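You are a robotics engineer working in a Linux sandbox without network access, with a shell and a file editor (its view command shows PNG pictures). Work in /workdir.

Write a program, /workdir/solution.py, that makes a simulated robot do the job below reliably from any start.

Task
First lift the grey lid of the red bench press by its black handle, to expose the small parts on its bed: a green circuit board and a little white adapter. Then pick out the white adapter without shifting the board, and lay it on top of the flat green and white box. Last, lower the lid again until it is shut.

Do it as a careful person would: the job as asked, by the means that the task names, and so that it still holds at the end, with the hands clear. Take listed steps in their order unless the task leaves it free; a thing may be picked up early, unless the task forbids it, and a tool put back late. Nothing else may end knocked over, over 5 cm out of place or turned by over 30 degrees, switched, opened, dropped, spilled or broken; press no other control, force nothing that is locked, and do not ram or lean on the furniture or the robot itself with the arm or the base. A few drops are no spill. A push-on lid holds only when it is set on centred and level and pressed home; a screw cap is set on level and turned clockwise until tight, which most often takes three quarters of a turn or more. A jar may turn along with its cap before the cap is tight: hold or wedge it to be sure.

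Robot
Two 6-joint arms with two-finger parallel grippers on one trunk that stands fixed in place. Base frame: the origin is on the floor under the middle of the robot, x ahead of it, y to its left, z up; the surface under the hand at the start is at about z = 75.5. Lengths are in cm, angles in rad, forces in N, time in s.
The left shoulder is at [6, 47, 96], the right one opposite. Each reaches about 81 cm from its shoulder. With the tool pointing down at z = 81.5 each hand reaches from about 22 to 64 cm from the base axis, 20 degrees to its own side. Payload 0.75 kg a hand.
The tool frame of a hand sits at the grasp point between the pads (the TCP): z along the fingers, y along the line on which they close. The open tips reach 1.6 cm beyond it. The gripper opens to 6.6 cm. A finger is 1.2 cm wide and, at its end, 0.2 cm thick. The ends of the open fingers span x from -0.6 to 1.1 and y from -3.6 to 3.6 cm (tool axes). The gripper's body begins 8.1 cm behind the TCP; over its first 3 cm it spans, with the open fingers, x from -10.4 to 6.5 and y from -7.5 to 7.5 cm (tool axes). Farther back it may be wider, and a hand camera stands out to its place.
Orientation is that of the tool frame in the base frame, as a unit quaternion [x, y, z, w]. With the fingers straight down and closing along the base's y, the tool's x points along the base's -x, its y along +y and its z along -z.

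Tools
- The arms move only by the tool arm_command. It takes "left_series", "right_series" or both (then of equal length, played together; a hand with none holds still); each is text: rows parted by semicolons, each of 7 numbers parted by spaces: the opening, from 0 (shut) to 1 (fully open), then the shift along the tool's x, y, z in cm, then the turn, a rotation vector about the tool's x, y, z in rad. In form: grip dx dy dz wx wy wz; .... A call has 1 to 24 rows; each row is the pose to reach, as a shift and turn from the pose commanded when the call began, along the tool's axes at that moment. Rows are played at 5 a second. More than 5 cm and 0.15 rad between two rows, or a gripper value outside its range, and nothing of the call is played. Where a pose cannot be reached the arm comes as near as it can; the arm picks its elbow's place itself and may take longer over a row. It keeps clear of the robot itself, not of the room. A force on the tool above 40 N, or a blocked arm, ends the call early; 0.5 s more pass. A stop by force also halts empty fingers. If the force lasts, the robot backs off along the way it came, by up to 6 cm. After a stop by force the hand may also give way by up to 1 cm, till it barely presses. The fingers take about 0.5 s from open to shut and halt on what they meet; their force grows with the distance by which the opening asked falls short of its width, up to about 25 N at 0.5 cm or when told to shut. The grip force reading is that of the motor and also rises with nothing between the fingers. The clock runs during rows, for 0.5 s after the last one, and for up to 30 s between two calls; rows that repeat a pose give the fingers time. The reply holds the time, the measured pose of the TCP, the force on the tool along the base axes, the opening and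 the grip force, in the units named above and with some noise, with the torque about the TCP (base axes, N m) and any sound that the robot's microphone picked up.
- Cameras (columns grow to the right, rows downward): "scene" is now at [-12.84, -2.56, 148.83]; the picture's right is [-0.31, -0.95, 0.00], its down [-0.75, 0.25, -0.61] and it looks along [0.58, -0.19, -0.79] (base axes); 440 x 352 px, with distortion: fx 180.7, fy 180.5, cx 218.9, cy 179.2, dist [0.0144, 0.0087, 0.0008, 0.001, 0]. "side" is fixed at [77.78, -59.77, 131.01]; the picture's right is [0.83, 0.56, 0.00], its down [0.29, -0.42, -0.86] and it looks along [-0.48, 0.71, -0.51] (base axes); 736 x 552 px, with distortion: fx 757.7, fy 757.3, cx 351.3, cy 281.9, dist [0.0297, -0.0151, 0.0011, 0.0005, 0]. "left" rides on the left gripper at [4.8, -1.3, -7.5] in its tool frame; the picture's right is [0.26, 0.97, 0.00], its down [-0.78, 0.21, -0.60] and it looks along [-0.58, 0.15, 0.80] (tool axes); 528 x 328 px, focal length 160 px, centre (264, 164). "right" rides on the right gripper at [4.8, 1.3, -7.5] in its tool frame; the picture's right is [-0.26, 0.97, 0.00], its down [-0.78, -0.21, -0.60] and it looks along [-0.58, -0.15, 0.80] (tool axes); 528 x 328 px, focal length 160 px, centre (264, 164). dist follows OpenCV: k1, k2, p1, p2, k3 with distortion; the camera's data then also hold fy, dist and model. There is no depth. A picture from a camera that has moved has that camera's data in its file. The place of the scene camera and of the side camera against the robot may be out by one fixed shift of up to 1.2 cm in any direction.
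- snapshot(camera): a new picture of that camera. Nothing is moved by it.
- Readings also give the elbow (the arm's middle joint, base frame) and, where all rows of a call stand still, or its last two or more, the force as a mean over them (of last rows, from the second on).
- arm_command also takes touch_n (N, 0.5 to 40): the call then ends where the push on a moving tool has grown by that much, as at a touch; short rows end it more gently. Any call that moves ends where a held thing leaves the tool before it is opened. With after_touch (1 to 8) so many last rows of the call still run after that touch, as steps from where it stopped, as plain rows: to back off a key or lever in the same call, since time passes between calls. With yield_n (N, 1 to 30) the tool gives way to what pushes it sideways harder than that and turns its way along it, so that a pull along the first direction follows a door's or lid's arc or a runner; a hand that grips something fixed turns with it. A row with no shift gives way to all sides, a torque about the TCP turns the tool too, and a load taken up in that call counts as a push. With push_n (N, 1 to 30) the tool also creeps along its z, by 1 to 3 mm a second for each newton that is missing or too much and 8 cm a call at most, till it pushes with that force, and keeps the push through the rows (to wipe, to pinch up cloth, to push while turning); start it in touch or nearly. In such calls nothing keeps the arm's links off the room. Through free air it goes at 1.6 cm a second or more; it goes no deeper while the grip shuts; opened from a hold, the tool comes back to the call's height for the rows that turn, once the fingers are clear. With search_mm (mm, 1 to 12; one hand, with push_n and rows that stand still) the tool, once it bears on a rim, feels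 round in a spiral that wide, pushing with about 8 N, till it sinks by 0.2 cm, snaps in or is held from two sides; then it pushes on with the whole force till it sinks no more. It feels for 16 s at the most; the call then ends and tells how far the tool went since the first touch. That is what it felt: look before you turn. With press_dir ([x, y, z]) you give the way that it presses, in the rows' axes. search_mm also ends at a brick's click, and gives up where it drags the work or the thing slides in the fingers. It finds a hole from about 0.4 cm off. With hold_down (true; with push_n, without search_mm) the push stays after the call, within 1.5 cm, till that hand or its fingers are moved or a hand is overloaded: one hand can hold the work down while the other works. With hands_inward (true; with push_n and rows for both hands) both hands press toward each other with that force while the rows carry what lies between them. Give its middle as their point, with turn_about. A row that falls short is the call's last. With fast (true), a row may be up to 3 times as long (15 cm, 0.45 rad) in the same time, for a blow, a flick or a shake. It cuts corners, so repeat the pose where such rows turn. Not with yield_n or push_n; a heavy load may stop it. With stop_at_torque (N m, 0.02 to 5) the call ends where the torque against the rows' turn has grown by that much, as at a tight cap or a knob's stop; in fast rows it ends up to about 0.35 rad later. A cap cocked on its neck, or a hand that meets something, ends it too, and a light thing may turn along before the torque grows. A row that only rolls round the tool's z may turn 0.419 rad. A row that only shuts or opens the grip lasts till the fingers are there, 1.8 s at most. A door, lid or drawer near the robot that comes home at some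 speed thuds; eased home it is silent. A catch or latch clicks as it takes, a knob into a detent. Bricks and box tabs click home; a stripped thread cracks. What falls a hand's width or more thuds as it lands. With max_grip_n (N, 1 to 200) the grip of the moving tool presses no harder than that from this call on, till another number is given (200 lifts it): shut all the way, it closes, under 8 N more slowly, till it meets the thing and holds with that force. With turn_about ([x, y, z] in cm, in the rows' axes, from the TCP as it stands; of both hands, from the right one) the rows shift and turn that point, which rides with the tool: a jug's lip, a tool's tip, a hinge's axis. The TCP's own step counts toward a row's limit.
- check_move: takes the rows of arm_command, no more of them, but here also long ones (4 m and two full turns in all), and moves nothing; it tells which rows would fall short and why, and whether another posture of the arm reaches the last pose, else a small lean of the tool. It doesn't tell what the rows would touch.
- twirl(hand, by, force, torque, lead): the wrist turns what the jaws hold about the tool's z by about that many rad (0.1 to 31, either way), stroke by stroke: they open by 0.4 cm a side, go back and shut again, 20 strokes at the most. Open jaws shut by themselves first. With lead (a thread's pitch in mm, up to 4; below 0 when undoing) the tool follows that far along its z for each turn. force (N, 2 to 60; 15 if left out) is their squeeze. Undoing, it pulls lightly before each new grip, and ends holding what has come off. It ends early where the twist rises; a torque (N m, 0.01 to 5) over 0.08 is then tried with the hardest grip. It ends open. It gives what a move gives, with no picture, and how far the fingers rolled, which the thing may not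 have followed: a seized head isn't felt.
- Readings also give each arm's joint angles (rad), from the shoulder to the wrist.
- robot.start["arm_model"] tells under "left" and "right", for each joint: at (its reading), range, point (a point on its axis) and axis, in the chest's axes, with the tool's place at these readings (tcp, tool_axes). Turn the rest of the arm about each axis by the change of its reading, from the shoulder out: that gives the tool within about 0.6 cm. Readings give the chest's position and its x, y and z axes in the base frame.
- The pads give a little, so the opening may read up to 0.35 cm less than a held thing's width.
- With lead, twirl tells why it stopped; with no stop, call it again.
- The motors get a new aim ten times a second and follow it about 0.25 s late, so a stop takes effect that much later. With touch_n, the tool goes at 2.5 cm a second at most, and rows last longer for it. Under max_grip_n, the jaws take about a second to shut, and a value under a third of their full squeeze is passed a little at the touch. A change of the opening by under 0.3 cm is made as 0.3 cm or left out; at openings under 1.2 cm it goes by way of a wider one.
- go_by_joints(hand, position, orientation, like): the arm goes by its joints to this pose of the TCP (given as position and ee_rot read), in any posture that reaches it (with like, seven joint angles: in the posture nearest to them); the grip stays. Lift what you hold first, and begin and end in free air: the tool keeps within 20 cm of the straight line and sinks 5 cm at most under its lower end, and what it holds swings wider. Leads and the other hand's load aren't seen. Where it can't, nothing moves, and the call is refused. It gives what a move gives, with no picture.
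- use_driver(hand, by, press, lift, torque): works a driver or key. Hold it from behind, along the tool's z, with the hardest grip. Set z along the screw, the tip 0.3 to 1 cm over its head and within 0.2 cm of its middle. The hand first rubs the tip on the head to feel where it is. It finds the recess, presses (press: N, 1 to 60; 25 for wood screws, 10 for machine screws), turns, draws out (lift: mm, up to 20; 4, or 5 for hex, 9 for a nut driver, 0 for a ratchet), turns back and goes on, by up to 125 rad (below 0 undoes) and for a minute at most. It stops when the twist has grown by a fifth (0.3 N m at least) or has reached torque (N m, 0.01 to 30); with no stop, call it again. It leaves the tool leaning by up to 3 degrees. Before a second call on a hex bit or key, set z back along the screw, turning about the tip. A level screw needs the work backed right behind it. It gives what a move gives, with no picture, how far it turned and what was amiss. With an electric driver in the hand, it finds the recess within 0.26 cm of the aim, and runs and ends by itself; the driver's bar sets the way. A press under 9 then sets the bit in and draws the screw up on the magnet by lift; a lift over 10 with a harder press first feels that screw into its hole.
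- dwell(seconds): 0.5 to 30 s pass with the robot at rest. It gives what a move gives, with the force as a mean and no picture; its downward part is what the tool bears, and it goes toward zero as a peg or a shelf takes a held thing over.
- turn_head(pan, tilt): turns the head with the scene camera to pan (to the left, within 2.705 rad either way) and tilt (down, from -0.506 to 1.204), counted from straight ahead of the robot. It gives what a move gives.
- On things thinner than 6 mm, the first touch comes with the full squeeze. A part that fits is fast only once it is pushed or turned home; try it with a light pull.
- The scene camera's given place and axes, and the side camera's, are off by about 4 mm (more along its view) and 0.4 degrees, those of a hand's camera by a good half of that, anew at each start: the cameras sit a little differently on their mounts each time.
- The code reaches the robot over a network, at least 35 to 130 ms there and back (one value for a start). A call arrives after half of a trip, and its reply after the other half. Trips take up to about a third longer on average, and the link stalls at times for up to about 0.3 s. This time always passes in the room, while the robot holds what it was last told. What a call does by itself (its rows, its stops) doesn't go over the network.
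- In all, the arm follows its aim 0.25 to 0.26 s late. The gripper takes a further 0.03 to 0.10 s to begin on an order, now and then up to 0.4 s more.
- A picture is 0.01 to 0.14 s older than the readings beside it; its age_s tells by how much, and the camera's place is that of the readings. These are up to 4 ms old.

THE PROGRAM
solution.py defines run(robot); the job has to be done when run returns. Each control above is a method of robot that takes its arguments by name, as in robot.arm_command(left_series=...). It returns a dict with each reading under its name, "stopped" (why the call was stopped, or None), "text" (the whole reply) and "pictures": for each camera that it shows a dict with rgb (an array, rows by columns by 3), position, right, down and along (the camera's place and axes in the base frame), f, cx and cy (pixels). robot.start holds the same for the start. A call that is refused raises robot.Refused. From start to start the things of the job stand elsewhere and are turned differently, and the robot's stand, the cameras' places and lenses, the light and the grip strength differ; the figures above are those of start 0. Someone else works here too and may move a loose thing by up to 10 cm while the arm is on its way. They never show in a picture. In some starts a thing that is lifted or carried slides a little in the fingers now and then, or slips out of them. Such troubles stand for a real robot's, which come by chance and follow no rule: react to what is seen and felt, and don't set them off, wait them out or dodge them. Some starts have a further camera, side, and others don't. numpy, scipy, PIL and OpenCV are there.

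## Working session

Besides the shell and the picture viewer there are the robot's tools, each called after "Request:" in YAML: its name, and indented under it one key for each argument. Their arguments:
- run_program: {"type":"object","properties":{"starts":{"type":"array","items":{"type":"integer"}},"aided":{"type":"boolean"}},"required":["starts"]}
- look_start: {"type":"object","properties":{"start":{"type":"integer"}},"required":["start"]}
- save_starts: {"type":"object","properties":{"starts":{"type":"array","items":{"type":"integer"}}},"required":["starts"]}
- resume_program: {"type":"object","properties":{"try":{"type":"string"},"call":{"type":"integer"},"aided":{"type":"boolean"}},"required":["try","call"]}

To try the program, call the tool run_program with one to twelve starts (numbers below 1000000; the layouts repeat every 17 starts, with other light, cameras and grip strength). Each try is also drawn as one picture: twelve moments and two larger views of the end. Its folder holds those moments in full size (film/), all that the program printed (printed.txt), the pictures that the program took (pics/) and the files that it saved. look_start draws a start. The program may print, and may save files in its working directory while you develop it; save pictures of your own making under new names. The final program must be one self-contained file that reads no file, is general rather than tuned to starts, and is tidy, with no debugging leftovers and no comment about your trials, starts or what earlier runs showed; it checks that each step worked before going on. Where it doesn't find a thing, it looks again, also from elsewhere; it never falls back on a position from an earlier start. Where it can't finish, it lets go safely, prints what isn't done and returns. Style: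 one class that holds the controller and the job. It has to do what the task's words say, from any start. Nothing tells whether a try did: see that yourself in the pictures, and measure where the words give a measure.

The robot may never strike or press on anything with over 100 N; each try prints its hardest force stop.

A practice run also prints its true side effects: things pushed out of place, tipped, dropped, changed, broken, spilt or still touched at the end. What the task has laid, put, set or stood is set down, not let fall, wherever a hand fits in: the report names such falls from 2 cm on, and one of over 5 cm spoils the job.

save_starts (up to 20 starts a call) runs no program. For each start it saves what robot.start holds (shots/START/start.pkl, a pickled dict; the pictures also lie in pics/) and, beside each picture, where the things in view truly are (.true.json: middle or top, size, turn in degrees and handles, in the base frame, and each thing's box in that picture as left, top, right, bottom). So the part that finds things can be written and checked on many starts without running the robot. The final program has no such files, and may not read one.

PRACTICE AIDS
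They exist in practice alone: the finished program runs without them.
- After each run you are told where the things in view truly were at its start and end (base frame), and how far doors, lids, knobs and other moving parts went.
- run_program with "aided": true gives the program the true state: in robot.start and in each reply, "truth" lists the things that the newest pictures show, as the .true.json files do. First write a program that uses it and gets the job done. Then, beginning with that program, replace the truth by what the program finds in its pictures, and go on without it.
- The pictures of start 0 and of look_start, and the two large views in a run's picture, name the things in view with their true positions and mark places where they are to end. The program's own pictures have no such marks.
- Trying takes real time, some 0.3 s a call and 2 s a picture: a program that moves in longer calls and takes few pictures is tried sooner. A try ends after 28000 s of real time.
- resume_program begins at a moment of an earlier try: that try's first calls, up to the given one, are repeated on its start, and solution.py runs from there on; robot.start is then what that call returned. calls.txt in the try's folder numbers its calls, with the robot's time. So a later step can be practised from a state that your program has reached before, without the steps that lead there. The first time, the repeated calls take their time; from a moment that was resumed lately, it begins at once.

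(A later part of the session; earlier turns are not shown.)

```bash
cd /workdir; cat > show_truth.py <<'E'
import pickle,json,glob,sys
for s in range(17):
    st=pickle.load(open(f'shots/{s}/start.pkl','rb'))
    th={}
    for f in glob.glob(f'shots/{s}/pics/*.true.json'):
        for t in json.load(open(f))['things']: th[t['name']]=t
    print('==',s,list(st['pictures']),'L',st['left_position'],'R',st['right_position'],st['head pan, tilt'],'chest',st['chest position'],st['pictures']['scene']['position'])
    for n,t in th.items():
        if n=='press lid': print('   ',n,t['centre'],t['handles'],t['axis'],t['pivot'],t['now'],t['shut_open'])
        else: print('   ',n,t['centre'],t.get('size'),t.get('yaw'),t.get('foot_top_z'))
E
python3 show_truth.py
```

```text
== 0 ['scene', 'right', 'left', 'side'] L [28.34, 6.28, 106.36] R [29.79, -19.27, 111.34] [-0.316, 0.916] chest [-0.01, 0.0, 95.99] [-12.84  -2.56 148.83]
    press lid [53.9, -13.5, 79.2] [[50.5, -13.5, 82.8]] [0.0, 1.0, 0.0] [58.7, -13.5, 79.2] -0.7 [0.0, 110.0]
    battery box [32.4, -7.3, 76.4] [7.5, 11.0, 1.8] -84.0 [75.5, 77.3]
    glue tin [52.5, 1.5, 76.9] [5.0, 5.0, 1.8] -90.0 [76.0, 77.8]
    steel screw dish [52.7, 10.0, 76.8] [6.8, 6.6, 1.5] 90.0 [76.0, 77.5]
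    blue glue brush [50.5, 23.1, 76.3] [13.7, 0.7, 0.7] 92.0 [75.9, 76.8]
    green circuit board [53.4, -17.5, 77.6] [6.2, 4.2, 0.3] 90.0 [77.5, 77.8]
    bonding press [53.3, -13.5, 77.7] [20.0, 12.4, 4.4] -90.0 [75.5, 79.9]
    wireless charging pad [53.0, -30.0, 77.0] [10.0, 12.0, 3.0] -90.0 [75.5, 78.4]
== 1 ['scene', 'right', 'left', 'side'] L [34.44, 8.07, 101.54] R [33.89, -24.49, 110.27] [-0.161, 1.011] chest [-0.02, -0.0, 95.99] [-13.19  -1.22 148.09]
    press lid [53.9, -13.5, 79.2] [[50.5, -13.5, 82.8]] [0.0, 1.0, 0.0] [58.7, -13.5, 79.2] -0.7 [0.0, 110.0]
    battery box [38.1, -21.4, 76.4] [7.5, 11.0, 1.8] -106.0 [75.5, 77.3]
    steel screw dish [52.7, 10.0, 76.8] [6.8, 6.6, 1.5] 90.0 [76.0, 77.5]
    glue tin [52.5, 1.5, 76.9] [5.0, 5.0, 1.8] -90.0 [76.0, 77.8]
    blue glue brush [50.5, 23.2, 76.3] [13.7, 0.7, 0.7] 92.0 [75.9, 76.8]
    green circuit board [53.4, -17.5, 77.6] [6.2, 4.2, 0.3] 90.0 [77.5, 77.8]
    wireless charging pad [53.0, -30.0, 77.0] [10.0, 12.0, 3.0] -90.0 [75.5, 78.4]
    bonding press [53.3, -13.5, 77.7] [20.0, 12.4, 4.4] -90.0 [75.5, 79.9]
    test button [50.0, -41.0, 77.5] None None None
    tape roll [66.2, 4.5, 77.0] [6.2, 6.2, 2.0] 90.0 [76.0, 78.0]
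    spray head [75.1, 4.6, 88.4] [9.0, 3.2, 22.3] 128.0 [77.2, 99.5]
    steel tweezers [52.3, 36.0, 76.3] [12.0, 0.4, 0.7] 86.0 [76.0, 76.7]
    tweezer arm [52.6, 34.9, 76.3] None None None
    small black battery [66.7, 10.0, 76.2] [3.0, 7.5, 0.5] 82.0 [76.0, 76.5]
    spray trigger [76.5, 2.8, 95.2] None None None
    battery tester [52.0, -45.0, 78.2] [15.0, 10.0, 5.5] -90.0 [75.5, 81.0]
== 2 ['scene', 'right', 'left', 'side'] L [34.6, 7.38, 101.54] R [36.0, -21.24, 102.81] [0.054, 1.04] chest [-0.0, -0.0, 96.01] [-13.32   0.39 147.87]
    press lid [48.9, -3.5, 79.2] [[45.5, -3.5, 82.8]] [0.0, 1.0, 0.0] [53.7, -3.5, 79.2] -0.7 [0.0, 110.0]
    battery box [31.5, -17.5, 76.4] [7.5, 11.0, 1.8] 135.0 [75.5, 77.3]
    wireless charging pad [48.0, -20.0, 77.0] [10.0, 12.0, 3.0] -90.0 [75.5, 78.4]
    test button [45.0, -31.0, 77.5] None None None
    glue tin [47.5, 11.5, 76.9] [5.0, 5.0, 1.8] -90.0 [76.0, 77.8]
    bonding press [48.3, -3.5, 77.7] [20.0, 12.4, 4.4] -90.0 [75.5, 79.9]
    green circuit board [48.4, -7.5, 77.6] [6.2, 4.2, 0.3] 90.0 [77.5, 77.8]
    battery tester [47.0, -35.0, 78.2] [15.0, 10.0, 5.5] -90.0 [75.5, 81.0]
    steel screw dish [47.7, 20.0, 76.8] [6.8, 6.6, 1.5] 90.0 [76.0, 77.5]
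    heat switch [57.2, -37.6, 79.0] None None None
    spray head [70.1, 14.6, 88.4] [9.0, 3.2, 22.3] 128.0 [77.2, 99.5]
    tape roll [61.2, 14.5, 77.0] [6.2, 6.2, 2.0] 90.0 [76.0, 78.0]
    screen warming plate [65.0, -31.0, 79.8] [21.0, 15.0, 8.7] -90.0 [75.5, 84.2]
    spray trigger [71.5, 12.8, 95.2] None None None
    blue glue brush [45.5, 33.2, 76.3] [13.7, 0.7, 0.7] 92.0 [75.9, 76.8]
    blue circuit board [43.5, -48.0, 75.6] [6.2, 4.2, 0.3] -84.0 [75.5, 75.8]
== 3 ['scene', 'right', 'left', 'side'] L [34.28, 8.88, 98.71] R [30.6, -17.82, 110.28] [-0.017, 0.929] chest [0.0, 0.02, 96.0] [-12.52  -0.15 148.73]
    press lid [53.9, -8.5, 79.2] [[50.5, -8.5, 82.8]] [0.0, 1.0, 0.0] [58.7, -8.5, 79.2] -0.7 [0.0, 110.0]
    battery box [29.0, -21.5, 76.4] [7.5, 11.0, 1.8] -70.0 [75.5, 77.3]
    glue tin [52.5, 6.5, 76.9] [5.0, 5.0, 1.8] -90.0 [76.0, 77.8]
    steel screw dish [52.7, 15.0, 76.8] [6.8, 6.6, 1.5] 90.0 [76.0, 77.5]
    blue glue brush [50.5, 28.2, 76.3] [13.7, 0.7, 0.7] 92.0 [75.9, 76.8]
    bonding press [53.3, -8.5, 77.7] [20.0, 12.4, 4.4] -90.0 [75.5, 79.9]
    green circuit board [53.4, -12.5, 77.6] [6.2, 4.2, 0.3] 90.0 [77.5, 77.8]
    tape roll [66.2, 9.5, 77.0] [6.2, 6.2, 2.0] 90.0 [76.0, 78.0]
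    small black battery [66.7, 15.0, 76.2] [3.0, 7.5, 0.5] 82.0 [76.0, 76.5]
    wireless charging pad [53.0, -25.0, 77.0] [10.0, 12.0, 3.0] -90.0 [75.5, 78.4]
    spray head [75.1, 9.6, 88.4] [9.0, 3.2, 22.3] 128.0 [77.2, 99.5]
    test button [50.0, -36.0, 77.5] None None None
    steel tweezers [52.3, 41.0, 76.3] [12.0, 0.4, 0.7] 86.0 [76.0, 76.7]
    spray trigger [76.5, 7.8, 95.2] None None None
    tweezer arm [52.6, 39.9, 76.3] None None None
    glass cleaner bottle [74.0, 11.0, 85.6] [8.3, 5.3, 18.6] 128.0 [76.3, 94.9]
== 4 ['scene', 'right', 'left', 'side'] L [34.01, 9.85, 98.72] R [36.09, -21.11, 104.24] [0.012, 0.88] chest [-0.01, -0.01, 96.01] [-1.2190e+01  1.1000e-01  1.4914e+02]
    press lid [58.9, -13.5, 79.2] [[55.5, -13.5, 82.8]] [0.0, 1.0, 0.0] [63.7, -13.5, 79.2] -0.7 [0.0, 110.0]
    battery box [37.3, 0.0, 76.4] [7.5, 11.0, 1.8] 156.0 [75.5, 77.3]
    steel screw dish [57.7, 10.0, 76.8] [6.8, 6.6, 1.5] 90.0 [76.0, 77.5]
    glue tin [57.5, 1.5, 76.9] [5.0, 5.0, 1.8] -90.0 [76.0, 77.8]
    blue glue brush [55.5, 23.1, 76.3] [13.7, 0.7, 0.7] 92.0 [75.9, 76.8]
    green circuit board [58.4, -17.5, 77.6] [6.2, 4.2, 0.3] 90.0 [77.5, 77.8]
    wireless charging pad [58.0, -30.0, 77.0] [10.0, 12.0, 3.0] -90.0 [75.5, 78.4]
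    bonding press [58.3, -13.5, 77.7] [20.0, 12.4, 4.4] -90.0 [75.5, 79.9]
    test button [55.0, -41.0, 77.5] None None None
    steel tweezers [57.3, 36.0, 76.3] [12.0, 0.4, 0.7] 86.0 [76.0, 76.7]
    tweezer arm [57.6, 34.9, 76.3] None None None
    battery tester [57.0, -45.0, 78.2] [15.0, 10.0, 5.5] -90.0 [75.5, 81.0]
    tape roll [71.2, 4.5, 77.0] [6.2, 6.2, 2.0] 90.0 [76.0, 78.0]
    small black battery [71.7, 10.0, 76.2] [3.0, 7.5, 0.5] 82.0 [76.0, 76.5]
== 5 ['scene', 'right', 'left', 'side'] L [38.32, 16.74, 98.78] R [38.09, -17.14, 98.82] [0.307, 0.726] chest [-0.0, 0.03, 96.0] [-11.76   2.84 150.52]
    press lid [48.9, -3.5, 79.2] [[45.5, -3.5, 82.8]] [0.0, 1.0, 0.0] [53.7, -3.5, 79.2] -0.7 [0.0, 110.0]
    battery box [34.8, -1.2, 76.4] [7.5, 11.0, 1.8] -92.0 [75.5, 77.3]
    wireless charging pad [48.0, -20.0, 77.0] [10.0, 12.0, 3.0] -90.0 [75.5, 78.4]
    glue tin [47.5, 11.5, 76.9] [5.0, 5.0, 1.8] -90.0 [76.0, 77.8]
    steel screw dish [47.7, 20.0, 76.8] [6.8, 6.6, 1.5] 90.0 [76.0, 77.5]
    green circuit board [48.4, -7.5, 77.6] [6.2, 4.2, 0.3] 90.0 [77.5, 77.8]
    test button [45.0, -31.0, 77.5] None None None
    bonding press [48.3, -3.5, 77.7] [20.0, 12.4, 4.4] -90.0 [75.5, 79.9]
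    blue glue brush [45.5, 33.1, 76.3] [13.7, 0.7, 0.7] 92.0 [75.9, 76.8]
    battery tester [47.0, -35.0, 78.2] [15.0, 10.0, 5.5] -90.0 [75.5, 81.0]
    spray head [70.1, 14.5, 88.4] [9.0, 3.2, 22.3] 128.0 [77.2, 99.5]
    tape roll [61.2, 14.5, 77.0] [6.2, 6.2, 2.0] 90.0 [76.0, 78.0]
    small black battery [61.7, 20.0, 76.2] [3.0, 7.5, 0.5] 82.0 [76.0, 76.5]
    spray trigger [71.5, 12.8, 95.2] None None None
    heat switch [57.2, -37.6, 79.0] None None None
    glass cleaner bottle [69.0, 16.0, 85.6] [8.3, 5.3, 18.6] 128.0 [76.3, 94.9]
== 6 ['scene', 'right', 'left', 'side'] L [34.56, 7.37, 98.76] R [32.37, -32.08, 109.58] [-0.339, 0.995] chest [0.0, -0.01, 96.0] [-13.42  -2.56 148.21]
    press lid [48.9, -13.5, 79.2] [[45.5, -13.5, 82.8]] [0.0, 1.0, 0.0] [53.7, -13.5, 79.2] -0.7 [0.0, 110.0]
    battery box [23.3, -17.8, 76.4] [7.5, 11.0, 1.8] -5.0 [75.5, 77.3]
    steel screw dish [47.7, 10.0, 76.8] [6.8, 6.6, 1.5] 90.0 [76.0, 77.5]
    glue tin [47.5, 1.5, 76.9] [5.0, 5.0, 1.8] -90.0 [76.0, 77.8]
    blue glue brush [45.5, 23.1, 76.3] [13.7, 0.7, 0.7] 92.0 [75.9, 76.8]
    bonding press [48.3, -13.5, 77.7] [20.0, 12.4, 4.4] -90.0 [75.5, 79.9]
    tape roll [61.2, 4.5, 77.0] [6.2, 6.2, 2.0] 90.0 [76.0, 78.0]
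    spray head [70.1, 4.5, 88.4] [9.0, 3.2, 22.3] 128.0 [77.2, 99.5]
    small black battery [61.7, 10.0, 76.2] [3.0, 7.5, 0.5] 82.0 [76.0, 76.5]
    green circuit board [48.4, -17.5, 77.6] [6.2, 4.2, 0.3] 90.0 [77.5, 77.8]
    wireless charging pad [48.0, -30.0, 77.0] [10.0, 12.0, 3.0] -90.0 [75.5, 78.4]
    spray trigger [71.5, 2.8, 95.2] None None None
    steel tweezers [47.3, 36.0, 76.3] [12.0, 0.4, 0.7] 86.0 [76.0, 76.7]
    tweezer arm [47.6, 34.9, 76.3] None None None
    glass cleaner bottle [69.0, 6.0, 85.6] [8.3, 5.3, 18.6] 128.0 [76.3, 94.9]
    battery tester [47.0, -45.0, 78.2] [15.0, 10.0, 5.5] -90.0 [75.5, 81.0]
== 7 ['scene', 'right', 'left', 'side'] L [28.21, 7.0, 105.66] R [33.39, -25.21, 108.6] [-0.328, 1.086] chest [-0.02, 0.02, 95.98] [-14.05  -2.27 147.54]
    press lid [48.9, -8.5, 79.2] [[45.5, -8.5, 82.8]] [0.0, 1.0, 0.0] [53.7, -8.5, 79.2] -0.7 [0.0, 110.0]
    battery box [33.6, -20.7, 76.4] [7.5, 11.0, 1.8] 149.0 [75.5, 77.3]
    wireless charging pad [48.0, -25.0, 77.0] [10.0, 12.0, 3.0] -90.0 [75.5, 78.4]
    glue tin [47.5, 6.5, 76.9] [5.0, 5.0, 1.8] -90.0 [76.0, 77.8]
    test button [45.0, -36.0, 77.5] None None None
    steel screw dish [47.7, 15.0, 76.8] [6.8, 6.6, 1.5] 90.0 [76.0, 77.5]
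    green circuit board [48.4, -12.5, 77.6] [6.2, 4.2, 0.3] 90.0 [77.5, 77.8]
    battery tester [47.0, -40.0, 78.2] [15.0, 10.0, 5.5] -90.0 [75.5, 81.0]
    bonding press [48.3, -8.5, 77.7] [20.0, 12.4, 4.4] -90.0 [75.5, 79.9]
    blue glue brush [45.5, 28.2, 76.3] [13.7, 0.7, 0.7] 92.0 [75.9, 76.8]
    heat switch [57.2, -42.6, 79.0] None None None
    spray head [70.1, 9.6, 88.4] [9.0, 3.2, 22.3] 128.0 [77.2, 99.5]
    tape roll [61.2, 9.5, 77.0] [6.2, 6.2, 2.0] 90.0 [76.0, 78.0]
    screen warming plate [65.0, -36.0, 79.8] [21.0, 15.0, 8.7] -90.0 [75.5, 84.2]
    blue circuit board [43.5, -53.0, 75.6] [6.2, 4.2, 0.3] -84.0 [75.5, 75.8]
    spray trigger [71.5, 7.8, 95.2] None None None
== 8 ['scene', 'right', 'left', 'side'] L [34.68, 7.17, 102.71] R [36.16, -21.03, 106.0] [-0.112, 0.953] chest [-0.0, 0.01, 95.99] [-12.73  -0.9  148.54]
    press lid [53.9, -8.5, 79.2] [[50.5, -8.5, 82.8]] [0.0, 1.0, 0.0] [58.7, -8.5, 79.2] -0.7 [0.0, 110.0]
    battery box [39.9, -22.8, 76.4] [7.5, 11.0, 1.8] -172.0 [75.5, 77.3]
    glue tin [52.5, 6.5, 76.9] [5.0, 5.0, 1.8] -90.0 [76.0, 77.8]
    steel screw dish [52.7, 15.0, 76.8] [6.8, 6.6, 1.5] 90.0 [76.0, 77.5]
    wireless charging pad [53.0, -25.0, 77.0] [10.0, 12.0, 3.0] -90.0 [75.5, 78.4]
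    green circuit board [53.4, -12.5, 77.6] [6.2, 4.2, 0.3] 90.0 [77.5, 77.8]
    test button [50.0, -36.0, 77.5] None None None
    bonding press [53.3, -8.5, 77.7] [20.0, 12.4, 4.4] -90.0 [75.5, 79.9]
    blue glue brush [50.5, 28.1, 76.3] [13.7, 0.7, 0.7] 92.0 [75.9, 76.8]
    battery tester [52.0, -40.0, 78.2] [15.0, 10.0, 5.5] -90.0 [75.5, 81.0]
    spray head [75.1, 9.5, 88.4] [9.0, 3.2, 22.3] 128.0 [77.2, 99.5]
    tape roll [66.2, 9.5, 77.0] [6.2, 6.2, 2.0] 90.0 [76.0, 78.0]
    small black battery [66.7, 15.0, 76.2] [3.0, 7.5, 0.5] 82.0 [76.0, 76.5]
    spray trigger [76.5, 7.8, 95.2] None None None
    heat switch [62.2, -42.6, 79.0] None None None
    glass cleaner bottle [74.0, 11.0, 85.6] [8.3, 5.3, 18.6] 128.0 [76.3, 94.9]
== 9 ['scene', 'right', 'left', 'side'] L [26.02, 12.89, 108.61] R [32.39, -14.3, 103.85] [-0.264, 0.915] chest [-0.01, -0.02, 95.99] [-12.71  -2.16 148.84]
    press lid [48.9, -3.5, 79.2] [[45.5, -3.5, 82.8]] [0.0, 1.0, 0.0] [53.7, -3.5, 79.2] -0.7 [0.0, 110.0]
    white usb adapter [48.1, 0.5, 77.8] [1.0, 2.8, 0.6] 90.0 [77.5, 78.1]
    battery box [25.0, 9.7, 76.4] [7.5, 11.0, 1.8] 4.0 [75.5, 77.3]
    wireless charging pad [48.0, -20.0, 77.0] [10.0, 12.0, 3.0] -90.0 [75.5, 78.4]
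    green circuit board [48.4, -7.5, 77.6] [6.2, 4.2, 0.3] 90.0 [77.5, 77.8]
    bonding press [48.3, -3.5, 77.7] [20.0, 12.4, 4.4] -90.0 [75.5, 79.9]
    test button [45.0, -31.0, 77.5] None None None
    battery tester [47.0, -35.0, 78.2] [15.0, 10.0, 5.5] -90.0 [75.5, 81.0]
    glue tin [47.5, 11.5, 76.9] [5.0, 5.0, 1.8] -90.0 [76.0, 77.8]
    steel screw dish [47.7, 20.0, 76.8] [6.8, 6.6, 1.5] 90.0 [76.0, 77.5]
    heat switch [57.2, -37.6, 79.0] None None None
    blue glue brush [45.5, 33.1, 76.3] [13.7, 0.7, 0.7] 92.0 [75.9, 76.8]
    screen warming plate [65.0, -31.0, 79.8] [21.0, 15.0, 8.7] -90.0 [75.5, 84.2]
    spray head [70.1, 14.5, 88.4] [9.0, 3.2, 22.3] 128.0 [77.2, 99.5]
    blue circuit board [43.5, -48.0, 75.6] [6.2, 4.2, 0.3] -84.0 [75.5, 75.8]
== 10 ['scene', 'right', 'left', 'side'] L [34.72, 7.03, 101.26] R [33.94, -24.53, 108.63] [-0.136, 0.892] chest [-0.0, -0.0, 96.0] [-12.35  -1.14 149.04]
    press lid [53.9, -8.5, 79.2] [[50.5, -8.5, 82.8]] [0.0, 1.0, 0.0] [58.7, -8.5, 79.2] -0.7 [0.0, 110.0]
    battery box [33.0, -7.7, 76.4] [7.5, 11.0, 1.8] 178.0 [75.5, 77.3]
    glue tin [52.5, 6.5, 76.9] [5.0, 5.0, 1.8] -90.0 [76.0, 77.8]
    steel screw dish [52.7, 15.0, 76.8] [6.8, 6.6, 1.5] 90.0 [76.0, 77.5]
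    bonding press [53.3, -8.5, 77.7] [20.0, 12.4, 4.4] -90.0 [75.5, 79.9]
    blue glue brush [50.5, 28.2, 76.3] [13.7, 0.7, 0.7] 92.0 [75.9, 76.8]
    green circuit board [53.4, -12.5, 77.6] [6.2, 4.2, 0.3] 90.0 [77.5, 77.8]
    test button [50.0, -36.0, 77.5] None None None
    wireless charging pad [53.0, -25.0, 77.0] [10.0, 12.0, 3.0] -90.0 [75.5, 78.4]
    tape roll [66.2, 9.5, 77.0] [6.2, 6.2, 2.0] 90.0 [76.0, 78.0]
    battery tester [52.0, -40.0, 78.2] [15.0, 10.0, 5.5] -90.0 [75.5, 81.0]
    spray head [75.1, 9.6, 88.4] [9.0, 3.2, 22.3] 128.0 [77.2, 99.5]
    small black battery [66.7, 15.0, 76.2] [3.0, 7.5, 0.5] 82.0 [76.0, 76.5]
    spray trigger [76.5, 7.8, 95.2] None None None
    glass cleaner bottle [74.0, 11.0, 85.6] [8.3, 5.3, 18.6] 128.0 [76.3, 94.9]
    steel tweezers [52.3, 41.0, 76.3] [12.0, 0.4, 0.7] 86.0 [76.0, 76.7]
== 11 ['scene', 'right', 'left', 'side'] L [34.56, 7.62, 98.73] R [37.36, -18.69, 98.86] [-0.4, 1.025] chest [-0.01, -0.01, 95.98] [-13.79  -2.91 147.98]
    press lid [53.9, -8.5, 79.2] [[50.5, -8.5, 82.8]] [0.0, 1.0, 0.0] [58.7, -8.5, 79.2] -0.7 [0.0, 110.0]
    battery box [28.3, -8.2, 76.4] [7.5, 11.0, 1.8] -14.0 [75.5, 77.3]
    wireless charging pad [53.0, -25.0, 77.0] [10.0, 12.0, 3.0] -90.0 [75.5, 78.4]
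    green circuit board [53.4, -12.5, 77.6] [6.2, 4.2, 0.3] 90.0 [77.5, 77.8]
    glue tin [52.5, 6.5, 76.9] [5.0, 5.0, 1.8] -90.0 [76.0, 77.8]
    bonding press [53.3, -8.5, 77.7] [20.0, 12.4, 4.4] -90.0 [75.5, 79.9]
    steel screw dish [52.7, 15.0, 76.8] [6.8, 6.6, 1.5] 90.0 [76.0, 77.5]
    battery tester [52.0, -40.0, 78.2] [15.0, 10.0, 5.5] -90.0 [75.5, 81.0]
    blue glue brush [50.5, 28.1, 76.3] [13.7, 0.7, 0.7] 92.0 [75.9, 76.8]
    tape roll [66.2, 9.5, 77.0] [6.2, 6.2, 2.0] 90.0 [76.0, 78.0]
    heat switch [62.2, -42.6, 79.0] None None None
    small black battery [66.7, 15.0, 76.2] [3.0, 7.5, 0.5] 82.0 [76.0, 76.5]
    spray head [75.1, 9.5, 88.4] [9.0, 3.2, 22.3] 128.0 [77.2, 99.5]
    screen warming plate [70.0, -36.0, 79.8] [21.0, 15.0, 8.7] -90.0 [75.5, 84.2]
    blue circuit board [48.5, -53.0, 75.6] [6.2, 4.2, 0.3] -84.0 [75.5, 75.8]
    spray trigger [76.5, 7.8, 95.2] None None None
== 12 ['scene', 'right', 'left', 'side'] L [35.37, 1.21, 98.56] R [33.26, -25.41, 111.4] [-0.361, 0.806] chest [0.01, -0.0, 95.98] [-12.32  -3.18 149.79]
    press lid [48.9, -13.5, 79.2] [[45.5, -13.5, 82.8]] [0.0, 1.0, 0.0] [53.7, -13.5, 79.2] -0.7 [0.0, 110.0]
    battery box [26.6, -24.6, 76.4] [7.5, 11.0, 1.8] -79.0 [75.5, 77.3]
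    glue tin [47.5, 1.5, 76.9] [5.0, 5.0, 1.8] -90.0 [76.0, 77.8]
    steel screw dish [47.7, 10.0, 76.8] [6.8, 6.6, 1.5] 90.0 [76.0, 77.5]
    bonding press [48.3, -13.5, 77.7] [20.0, 12.4, 4.4] -90.0 [75.5, 79.9]
    green circuit board [48.4, -17.5, 77.6] [6.2, 4.2, 0.3] 90.0 [77.5, 77.8]
    blue glue brush [45.5, 23.2, 76.3] [13.7, 0.7, 0.7] 92.0 [75.9, 76.8]
    tape roll [61.2, 4.5, 77.0] [6.2, 6.2, 2.0] 90.0 [76.0, 78.0]
    spray head [70.1, 4.6, 88.4] [9.0, 3.2, 22.3] 128.0 [77.2, 99.5]
    small black battery [61.7, 10.0, 76.2] [3.0, 7.5, 0.5] 82.0 [76.0, 76.5]
    spray trigger [71.5, 2.8, 95.2] None None None
    glass cleaner bottle [69.0, 6.0, 85.6] [8.3, 5.3, 18.6] 128.0 [76.3, 94.9]
    wireless charging pad [48.0, -30.0, 77.0] [10.0, 12.0, 3.0] -90.0 [75.5, 78.4]
    steel tweezers [47.3, 36.0, 76.3] [12.0, 0.4, 0.7] 86.0 [76.0, 76.7]
    tweezer arm [47.6, 34.9, 76.3] None None None
    battery tester [47.0, -45.0, 78.2] [15.0, 10.0, 5.5] -90.0 [75.5, 81.0]
== 13 ['scene', 'right', 'left', 'side'] L [35.13, 4.33, 98.59] R [45.3, -30.84, 102.01] [-0.204, 1.082] chest [-0.01, -0.0, 95.99] [-13.79  -1.42 147.56]
    press lid [48.9, -8.5, 79.2] [[45.5, -8.5, 82.8]] [0.0, 1.0, 0.0] [53.7, -8.5, 79.2] -0.7 [0.0, 110.0]
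    battery box [29.7, -18.8, 76.4] [7.5, 11.0, 1.8] -90.0 [75.5, 77.3]
    test button [45.0, -36.0, 77.5] None None None
    glue tin [47.5, 6.5, 76.9] [5.0, 5.0, 1.8] -90.0 [76.0, 77.8]
    wireless charging pad [48.0, -25.0, 77.0] [10.0, 12.0, 3.0] -90.0 [75.5, 78.4]
    battery tester [47.0, -40.0, 78.2] [15.0, 10.0, 5.5] -90.0 [75.5, 81.0]
    steel screw dish [47.7, 15.0, 76.8] [6.8, 6.6, 1.5] 90.0 [76.0, 77.5]
    heat switch [57.2, -42.6, 79.0] None None None
    bonding press [48.3, -8.5, 77.7] [20.0, 12.4, 4.4] -90.0 [75.5, 79.9]
    green circuit board [48.4, -12.5, 77.6] [6.2, 4.2, 0.3] 90.0 [77.5, 77.8]
    screen warming plate [65.0, -36.0, 79.8] [21.0, 15.0, 8.7] -90.0 [75.5, 84.2]
    blue circuit board [43.5, -53.0, 75.6] [6.2, 4.2, 0.3] -84.0 [75.5, 75.8]
    tape roll [61.2, 9.5, 77.0] [6.2, 6.2, 2.0] 90.0 [76.0, 78.0]
    blue glue brush [45.5, 28.1, 76.3] [13.7, 0.7, 0.7] 92.0 [75.9, 76.8]
    spray head [70.1, 9.5, 88.4] [9.0, 3.2, 22.3] 128.0 [77.2, 99.5]
    small black battery [61.7, 15.0, 76.2] [3.0, 7.5, 0.5] 82.0 [76.0, 76.5]
== 14 ['scene', 'right', 'left', 'side'] L [33.95, 10.03, 98.75] R [31.3, -16.65, 105.68] [0.024, 0.949] chest [-0.01, -0.0, 95.98] [-12.66   0.2  148.57]
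    press lid [53.9, -8.5, 79.2] [[50.5, -8.5, 82.8]] [0.0, 1.0, 0.0] [58.7, -8.5, 79.2] -0.7 [0.0, 110.0]
    battery box [28.3, 0.4, 76.4] [7.5, 11.0, 1.8] -127.0 [75.5, 77.3]
    glue tin [52.5, 6.5, 76.9] [5.0, 5.0, 1.8] -90.0 [76.0, 77.8]
    steel screw dish [52.7, 15.0, 76.8] [6.8, 6.6, 1.5] 90.0 [76.0, 77.5]
    blue glue brush [50.5, 28.1, 76.3] [13.7, 0.7, 0.7] 92.0 [75.9, 76.8]
    bonding press [53.3, -8.5, 77.7] [20.0, 12.4, 4.4] -90.0 [75.5, 79.9]
    green circuit board [53.4, -12.5, 77.6] [6.2, 4.2, 0.3] 90.0 [77.5, 77.8]
    wireless charging pad [53.0, -25.0, 77.0] [10.0, 12.0, 3.0] -90.0 [75.5, 78.4]
    tape roll [66.2, 9.5, 77.0] [6.2, 6.2, 2.0] 90.0 [76.0, 78.0]
    test button [50.0, -36.0, 77.5] None None None
    small black battery [66.7, 15.0, 76.2] [3.0, 7.5, 0.5] 82.0 [76.0, 76.5]
    spray head [75.1, 9.5, 88.4] [9.0, 3.2, 22.3] 128.0 [77.2, 99.5]
    steel tweezers [52.3, 41.0, 76.3] [12.0, 0.4, 0.7] 86.0 [76.0, 76.7]
    tweezer arm [52.6, 39.9, 76.3] None None None
    battery tester [52.0, -40.0, 78.2] [15.0, 10.0, 5.5] -90.0 [75.5, 81.0]
    spray trigger [76.5, 7.8, 95.2] None None None
== 15 ['scene', 'right', 'left', 'side'] L [34.43, 8.37, 102.73] R [33.92, -24.51, 104.36] [-0.08, 1.007] chest [0.02, -0.01, 96.01] [-13.1   -0.62 148.11]
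    press lid [48.9, -13.5, 79.2] [[45.5, -13.5, 82.8]] [0.0, 1.0, 0.0] [53.7, -13.5, 79.2] -0.7 [0.0, 110.0]
    battery box [34.9, -9.2, 76.4] [7.5, 11.0, 1.8] 28.0 [75.5, 77.3]
    steel screw dish [47.7, 10.0, 76.8] [6.8, 6.6, 1.5] 90.0 [76.0, 77.5]
    glue tin [47.5, 1.5, 76.9] [5.0, 5.0, 1.8] -90.0 [76.0, 77.8]
    wireless charging pad [48.0, -30.0, 77.0] [10.0, 12.0, 3.0] -90.0 [75.5, 78.4]
    green circuit board [48.4, -17.5, 77.6] [6.2, 4.2, 0.3] 90.0 [77.5, 77.8]
    blue glue brush [45.5, 23.2, 76.3] [13.7, 0.7, 0.7] 92.0 [75.9, 76.8]
    test button [45.0, -41.0, 77.5] None None None
    bonding press [48.3, -13.5, 77.7] [20.0, 12.4, 4.4] -90.0 [75.5, 79.9]
    spray head [70.1, 4.6, 88.4] [9.0, 3.2, 22.3] 128.0 [77.2, 99.5]
    battery tester [47.0, -45.0, 78.2] [15.0, 10.0, 5.5] -90.0 [75.5, 81.0]
    tape roll [61.2, 4.5, 77.0] [6.2, 6.2, 2.0] 90.0 [76.0, 78.0]
    small black battery [61.7, 10.0, 76.2] [3.0, 7.5, 0.5] 82.0 [76.0, 76.5]
    spray trigger [71.5, 2.8, 95.2] None None None
    steel tweezers [47.3, 36.0, 76.3] [12.0, 0.4, 0.7] 86.0 [76.0, 76.7]
    glass cleaner bottle [69.0, 6.0, 85.6] [8.3, 5.3, 18.6] 128.0 [76.3, 94.9]
== 16 ['scene', 'right', 'left', 'side'] L [34.24, 9.29, 102.22] R [31.74, -15.76, 106.93] [-0.407, 0.967] chest [0.02, 0.0, 96.02] [-13.43  -3.13 148.43]
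    press lid [53.9, -8.5, 79.2] [[50.5, -8.5, 82.8]] [0.0, 1.0, 0.0] [58.7, -8.5, 79.2] -0.7 [0.0, 110.0]
    battery box [30.0, -1.8, 76.4] [7.5, 11.0, 1.8] 117.0 [75.5, 77.3]
    glue tin [52.5, 6.5, 76.9] [5.0, 5.0, 1.8] -90.0 [76.0, 77.8]
    steel screw dish [52.7, 15.0, 76.8] [6.8, 6.6, 1.5] 90.0 [76.0, 77.5]
    blue glue brush [50.5, 28.1, 76.3] [13.7, 0.7, 0.7] 92.0 [75.9, 76.8]
    green circuit board [53.4, -12.5, 77.6] [6.2, 4.2, 0.3] 90.0 [77.5, 77.8]
    bonding press [53.3, -8.5, 77.7] [20.0, 12.4, 4.4] -90.0 [75.5, 79.9]
    wireless charging pad [53.0, -25.0, 77.0] [10.0, 12.0, 3.0] -90.0 [75.5, 78.4]
    test button [50.0, -36.0, 77.5] None None None
    spray head [75.1, 9.5, 88.4] [9.0, 3.2, 22.3] 128.0 [77.2, 99.5]
    tape roll [66.2, 9.5, 77.0] [6.2, 6.2, 2.0] 90.0 [76.0, 78.0]
    small black battery [66.7, 15.0, 76.2] [3.0, 7.5, 0.5] 82.0 [76.0, 76.5]
    spray trigger [76.5, 7.8, 95.2] None None None
    battery tester [52.0, -40.0, 78.2] [15.0, 10.0, 5.5] -90.0 [75.5, 81.0]
    steel tweezers [52.3, 41.0, 76.3] [12.0, 0.4, 0.7] 86.0 [76.0, 76.7]
    glass cleaner bottle [74.0, 11.0, 85.6] [8.3, 5.3, 18.6] 128.0 [76.3, 94.9]
```

```bash
cd /workdir; mkdir -p v; cat > mont.py <<'E'
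import cv2,numpy as np,pickle
def mont(ims,cols,out,scale=1.0,labels=None):
    ims=[cv2.resize(i,None,fx=scale,fy=scale,interpolation=cv2.INTER_AREA if scale<1 else cv2.INTER_CUBIC) for i in ims]
    h=max(i.shape[0] for i in ims);w=max(i.shape[1] for i in ims)
    rows=(len(ims)+cols-1)//cols
    M=np.zeros((rows*h,cols*w,3),np.uint8)
    for k,i in enumerate(ims):
        r,c=divmod(k,cols);M[r*h:r*h+i.shape[0],c*w:c*w+i.shape[1]]=i
        cv2.putText(M,str(labels[k] if labels else k),(c*w+4,r*h+16),0,0.55,(255,255,0),2)
    cv2.imwrite(out,M[:,:,::-1])
def start(s): return pickle.load(open(f'/workdir/shots/{s}/start.pkl','rb'))
E
python3 -c "
from mont import *
mont([start(s)['pictures']['scene']['rgb'] for s in range(12)],4,'v/a.png')
mont([start(s)['pictures']['side']['rgb'] for s in range(12)],4,'v/b.png',0.6)
"
```

```text
(no output)
```

View /workdir/v/a.png

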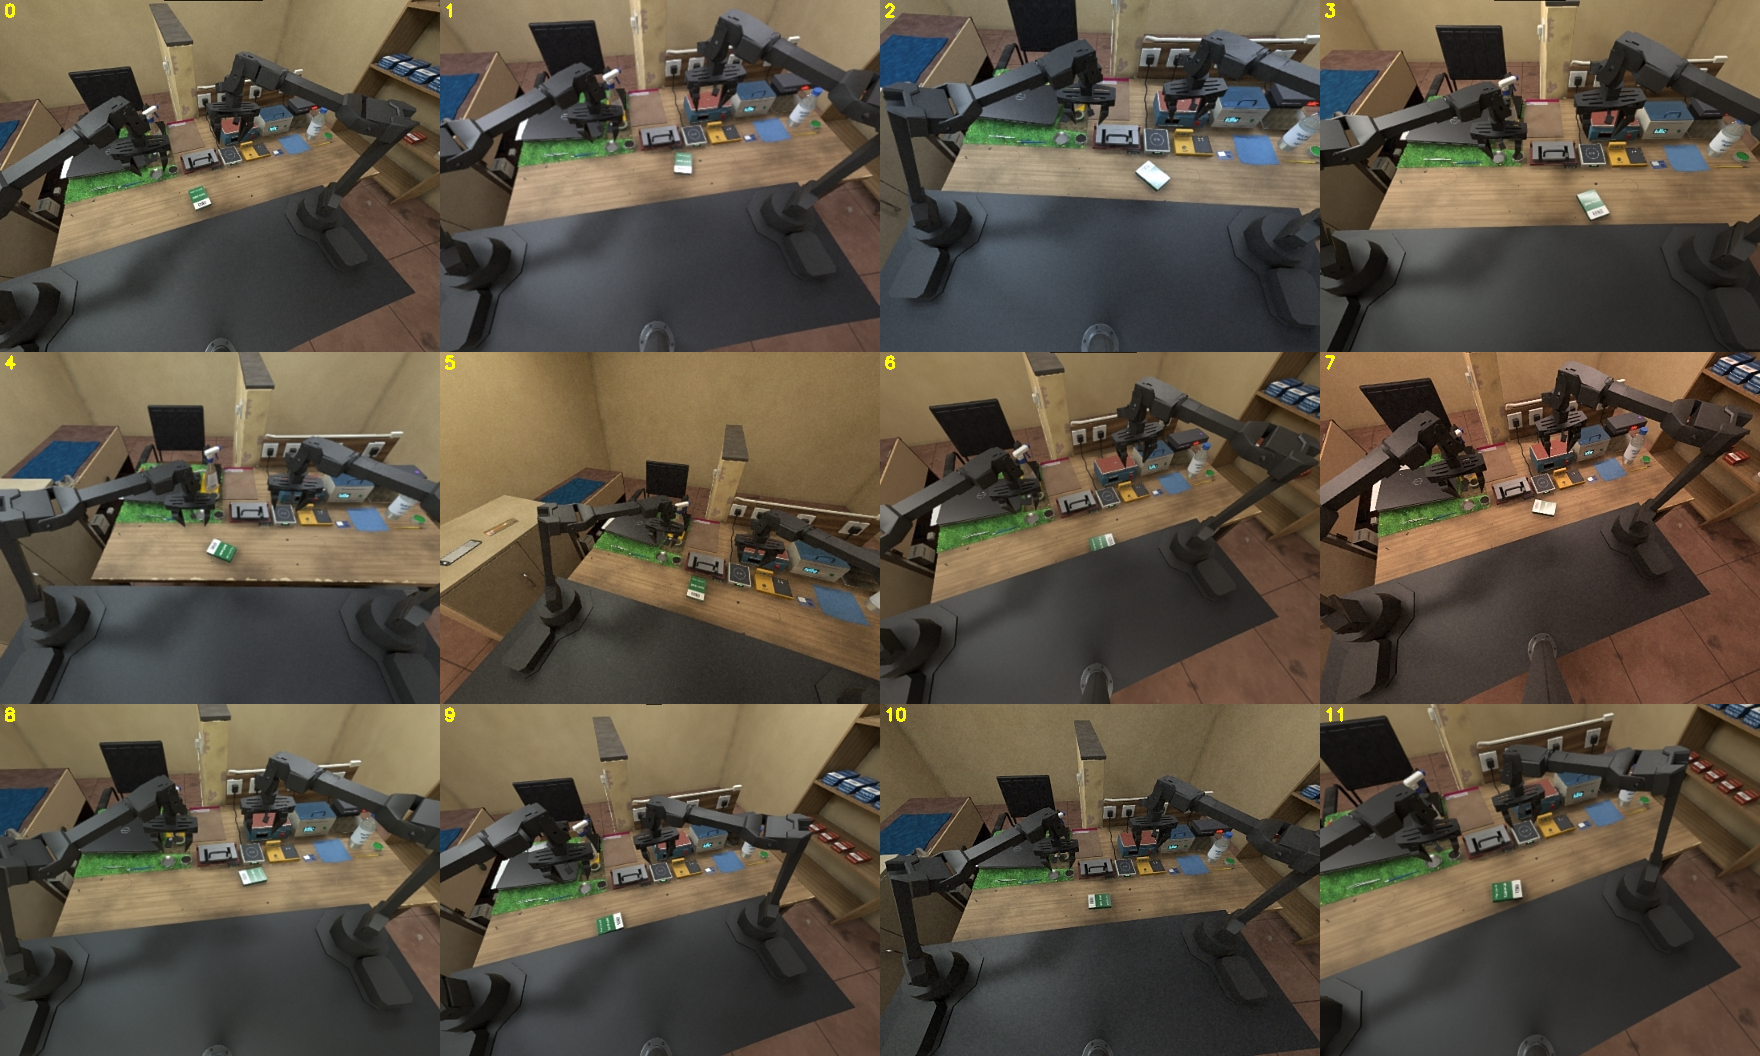

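View /workdir/v/b.png

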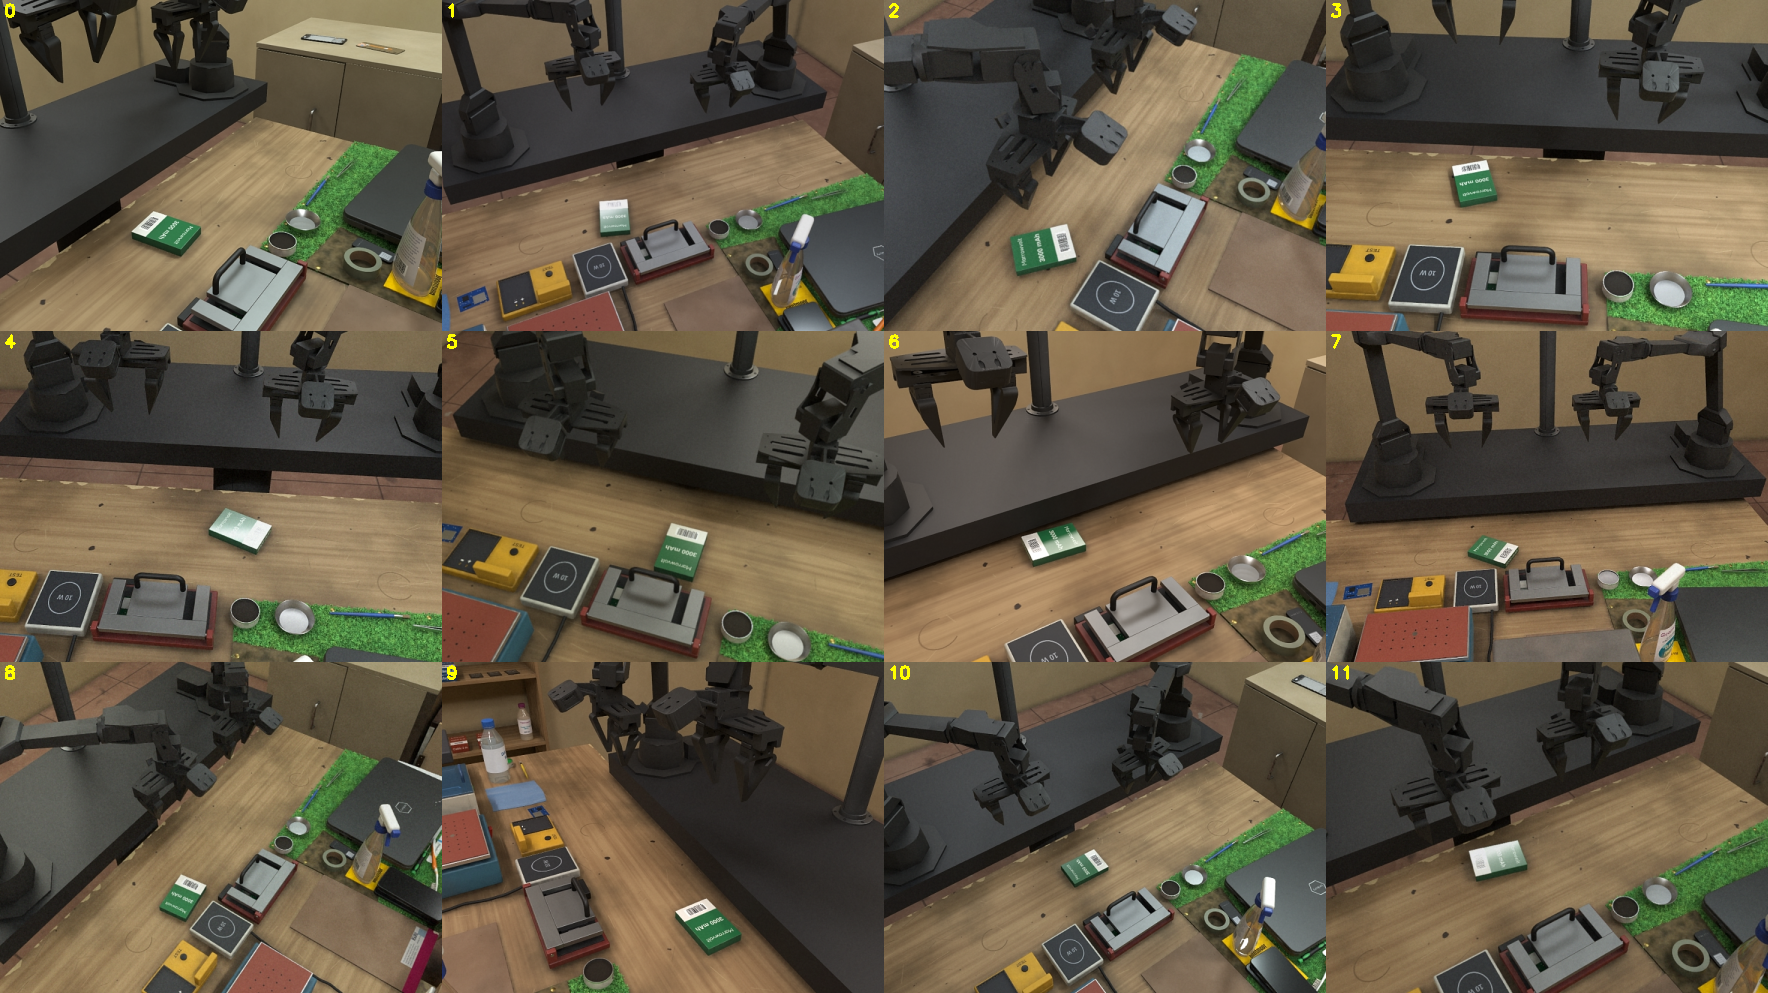

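```bash
cd /workdir; python3 -c "
from mont import *
import json
ims=[]
for s in [2,3,5,6,9,14]:
    t=[t for t in json.load(open(f'shots/{s}/pics/000_side.true.json'))['things'] if t['name']=='bonding press'][0]
    b=t['box'];cx=(b[0]+b[2])//2;cy=(b[1]+b[3])//2
    im=start(s)['pictures']['side']['rgb']
    im=cv2.getRectSubPix(im,(280,220),(cx,cy));ims.append(im)
mont(ims,3,'v/a.png',2.0)
"
```

```text
(no output)
```

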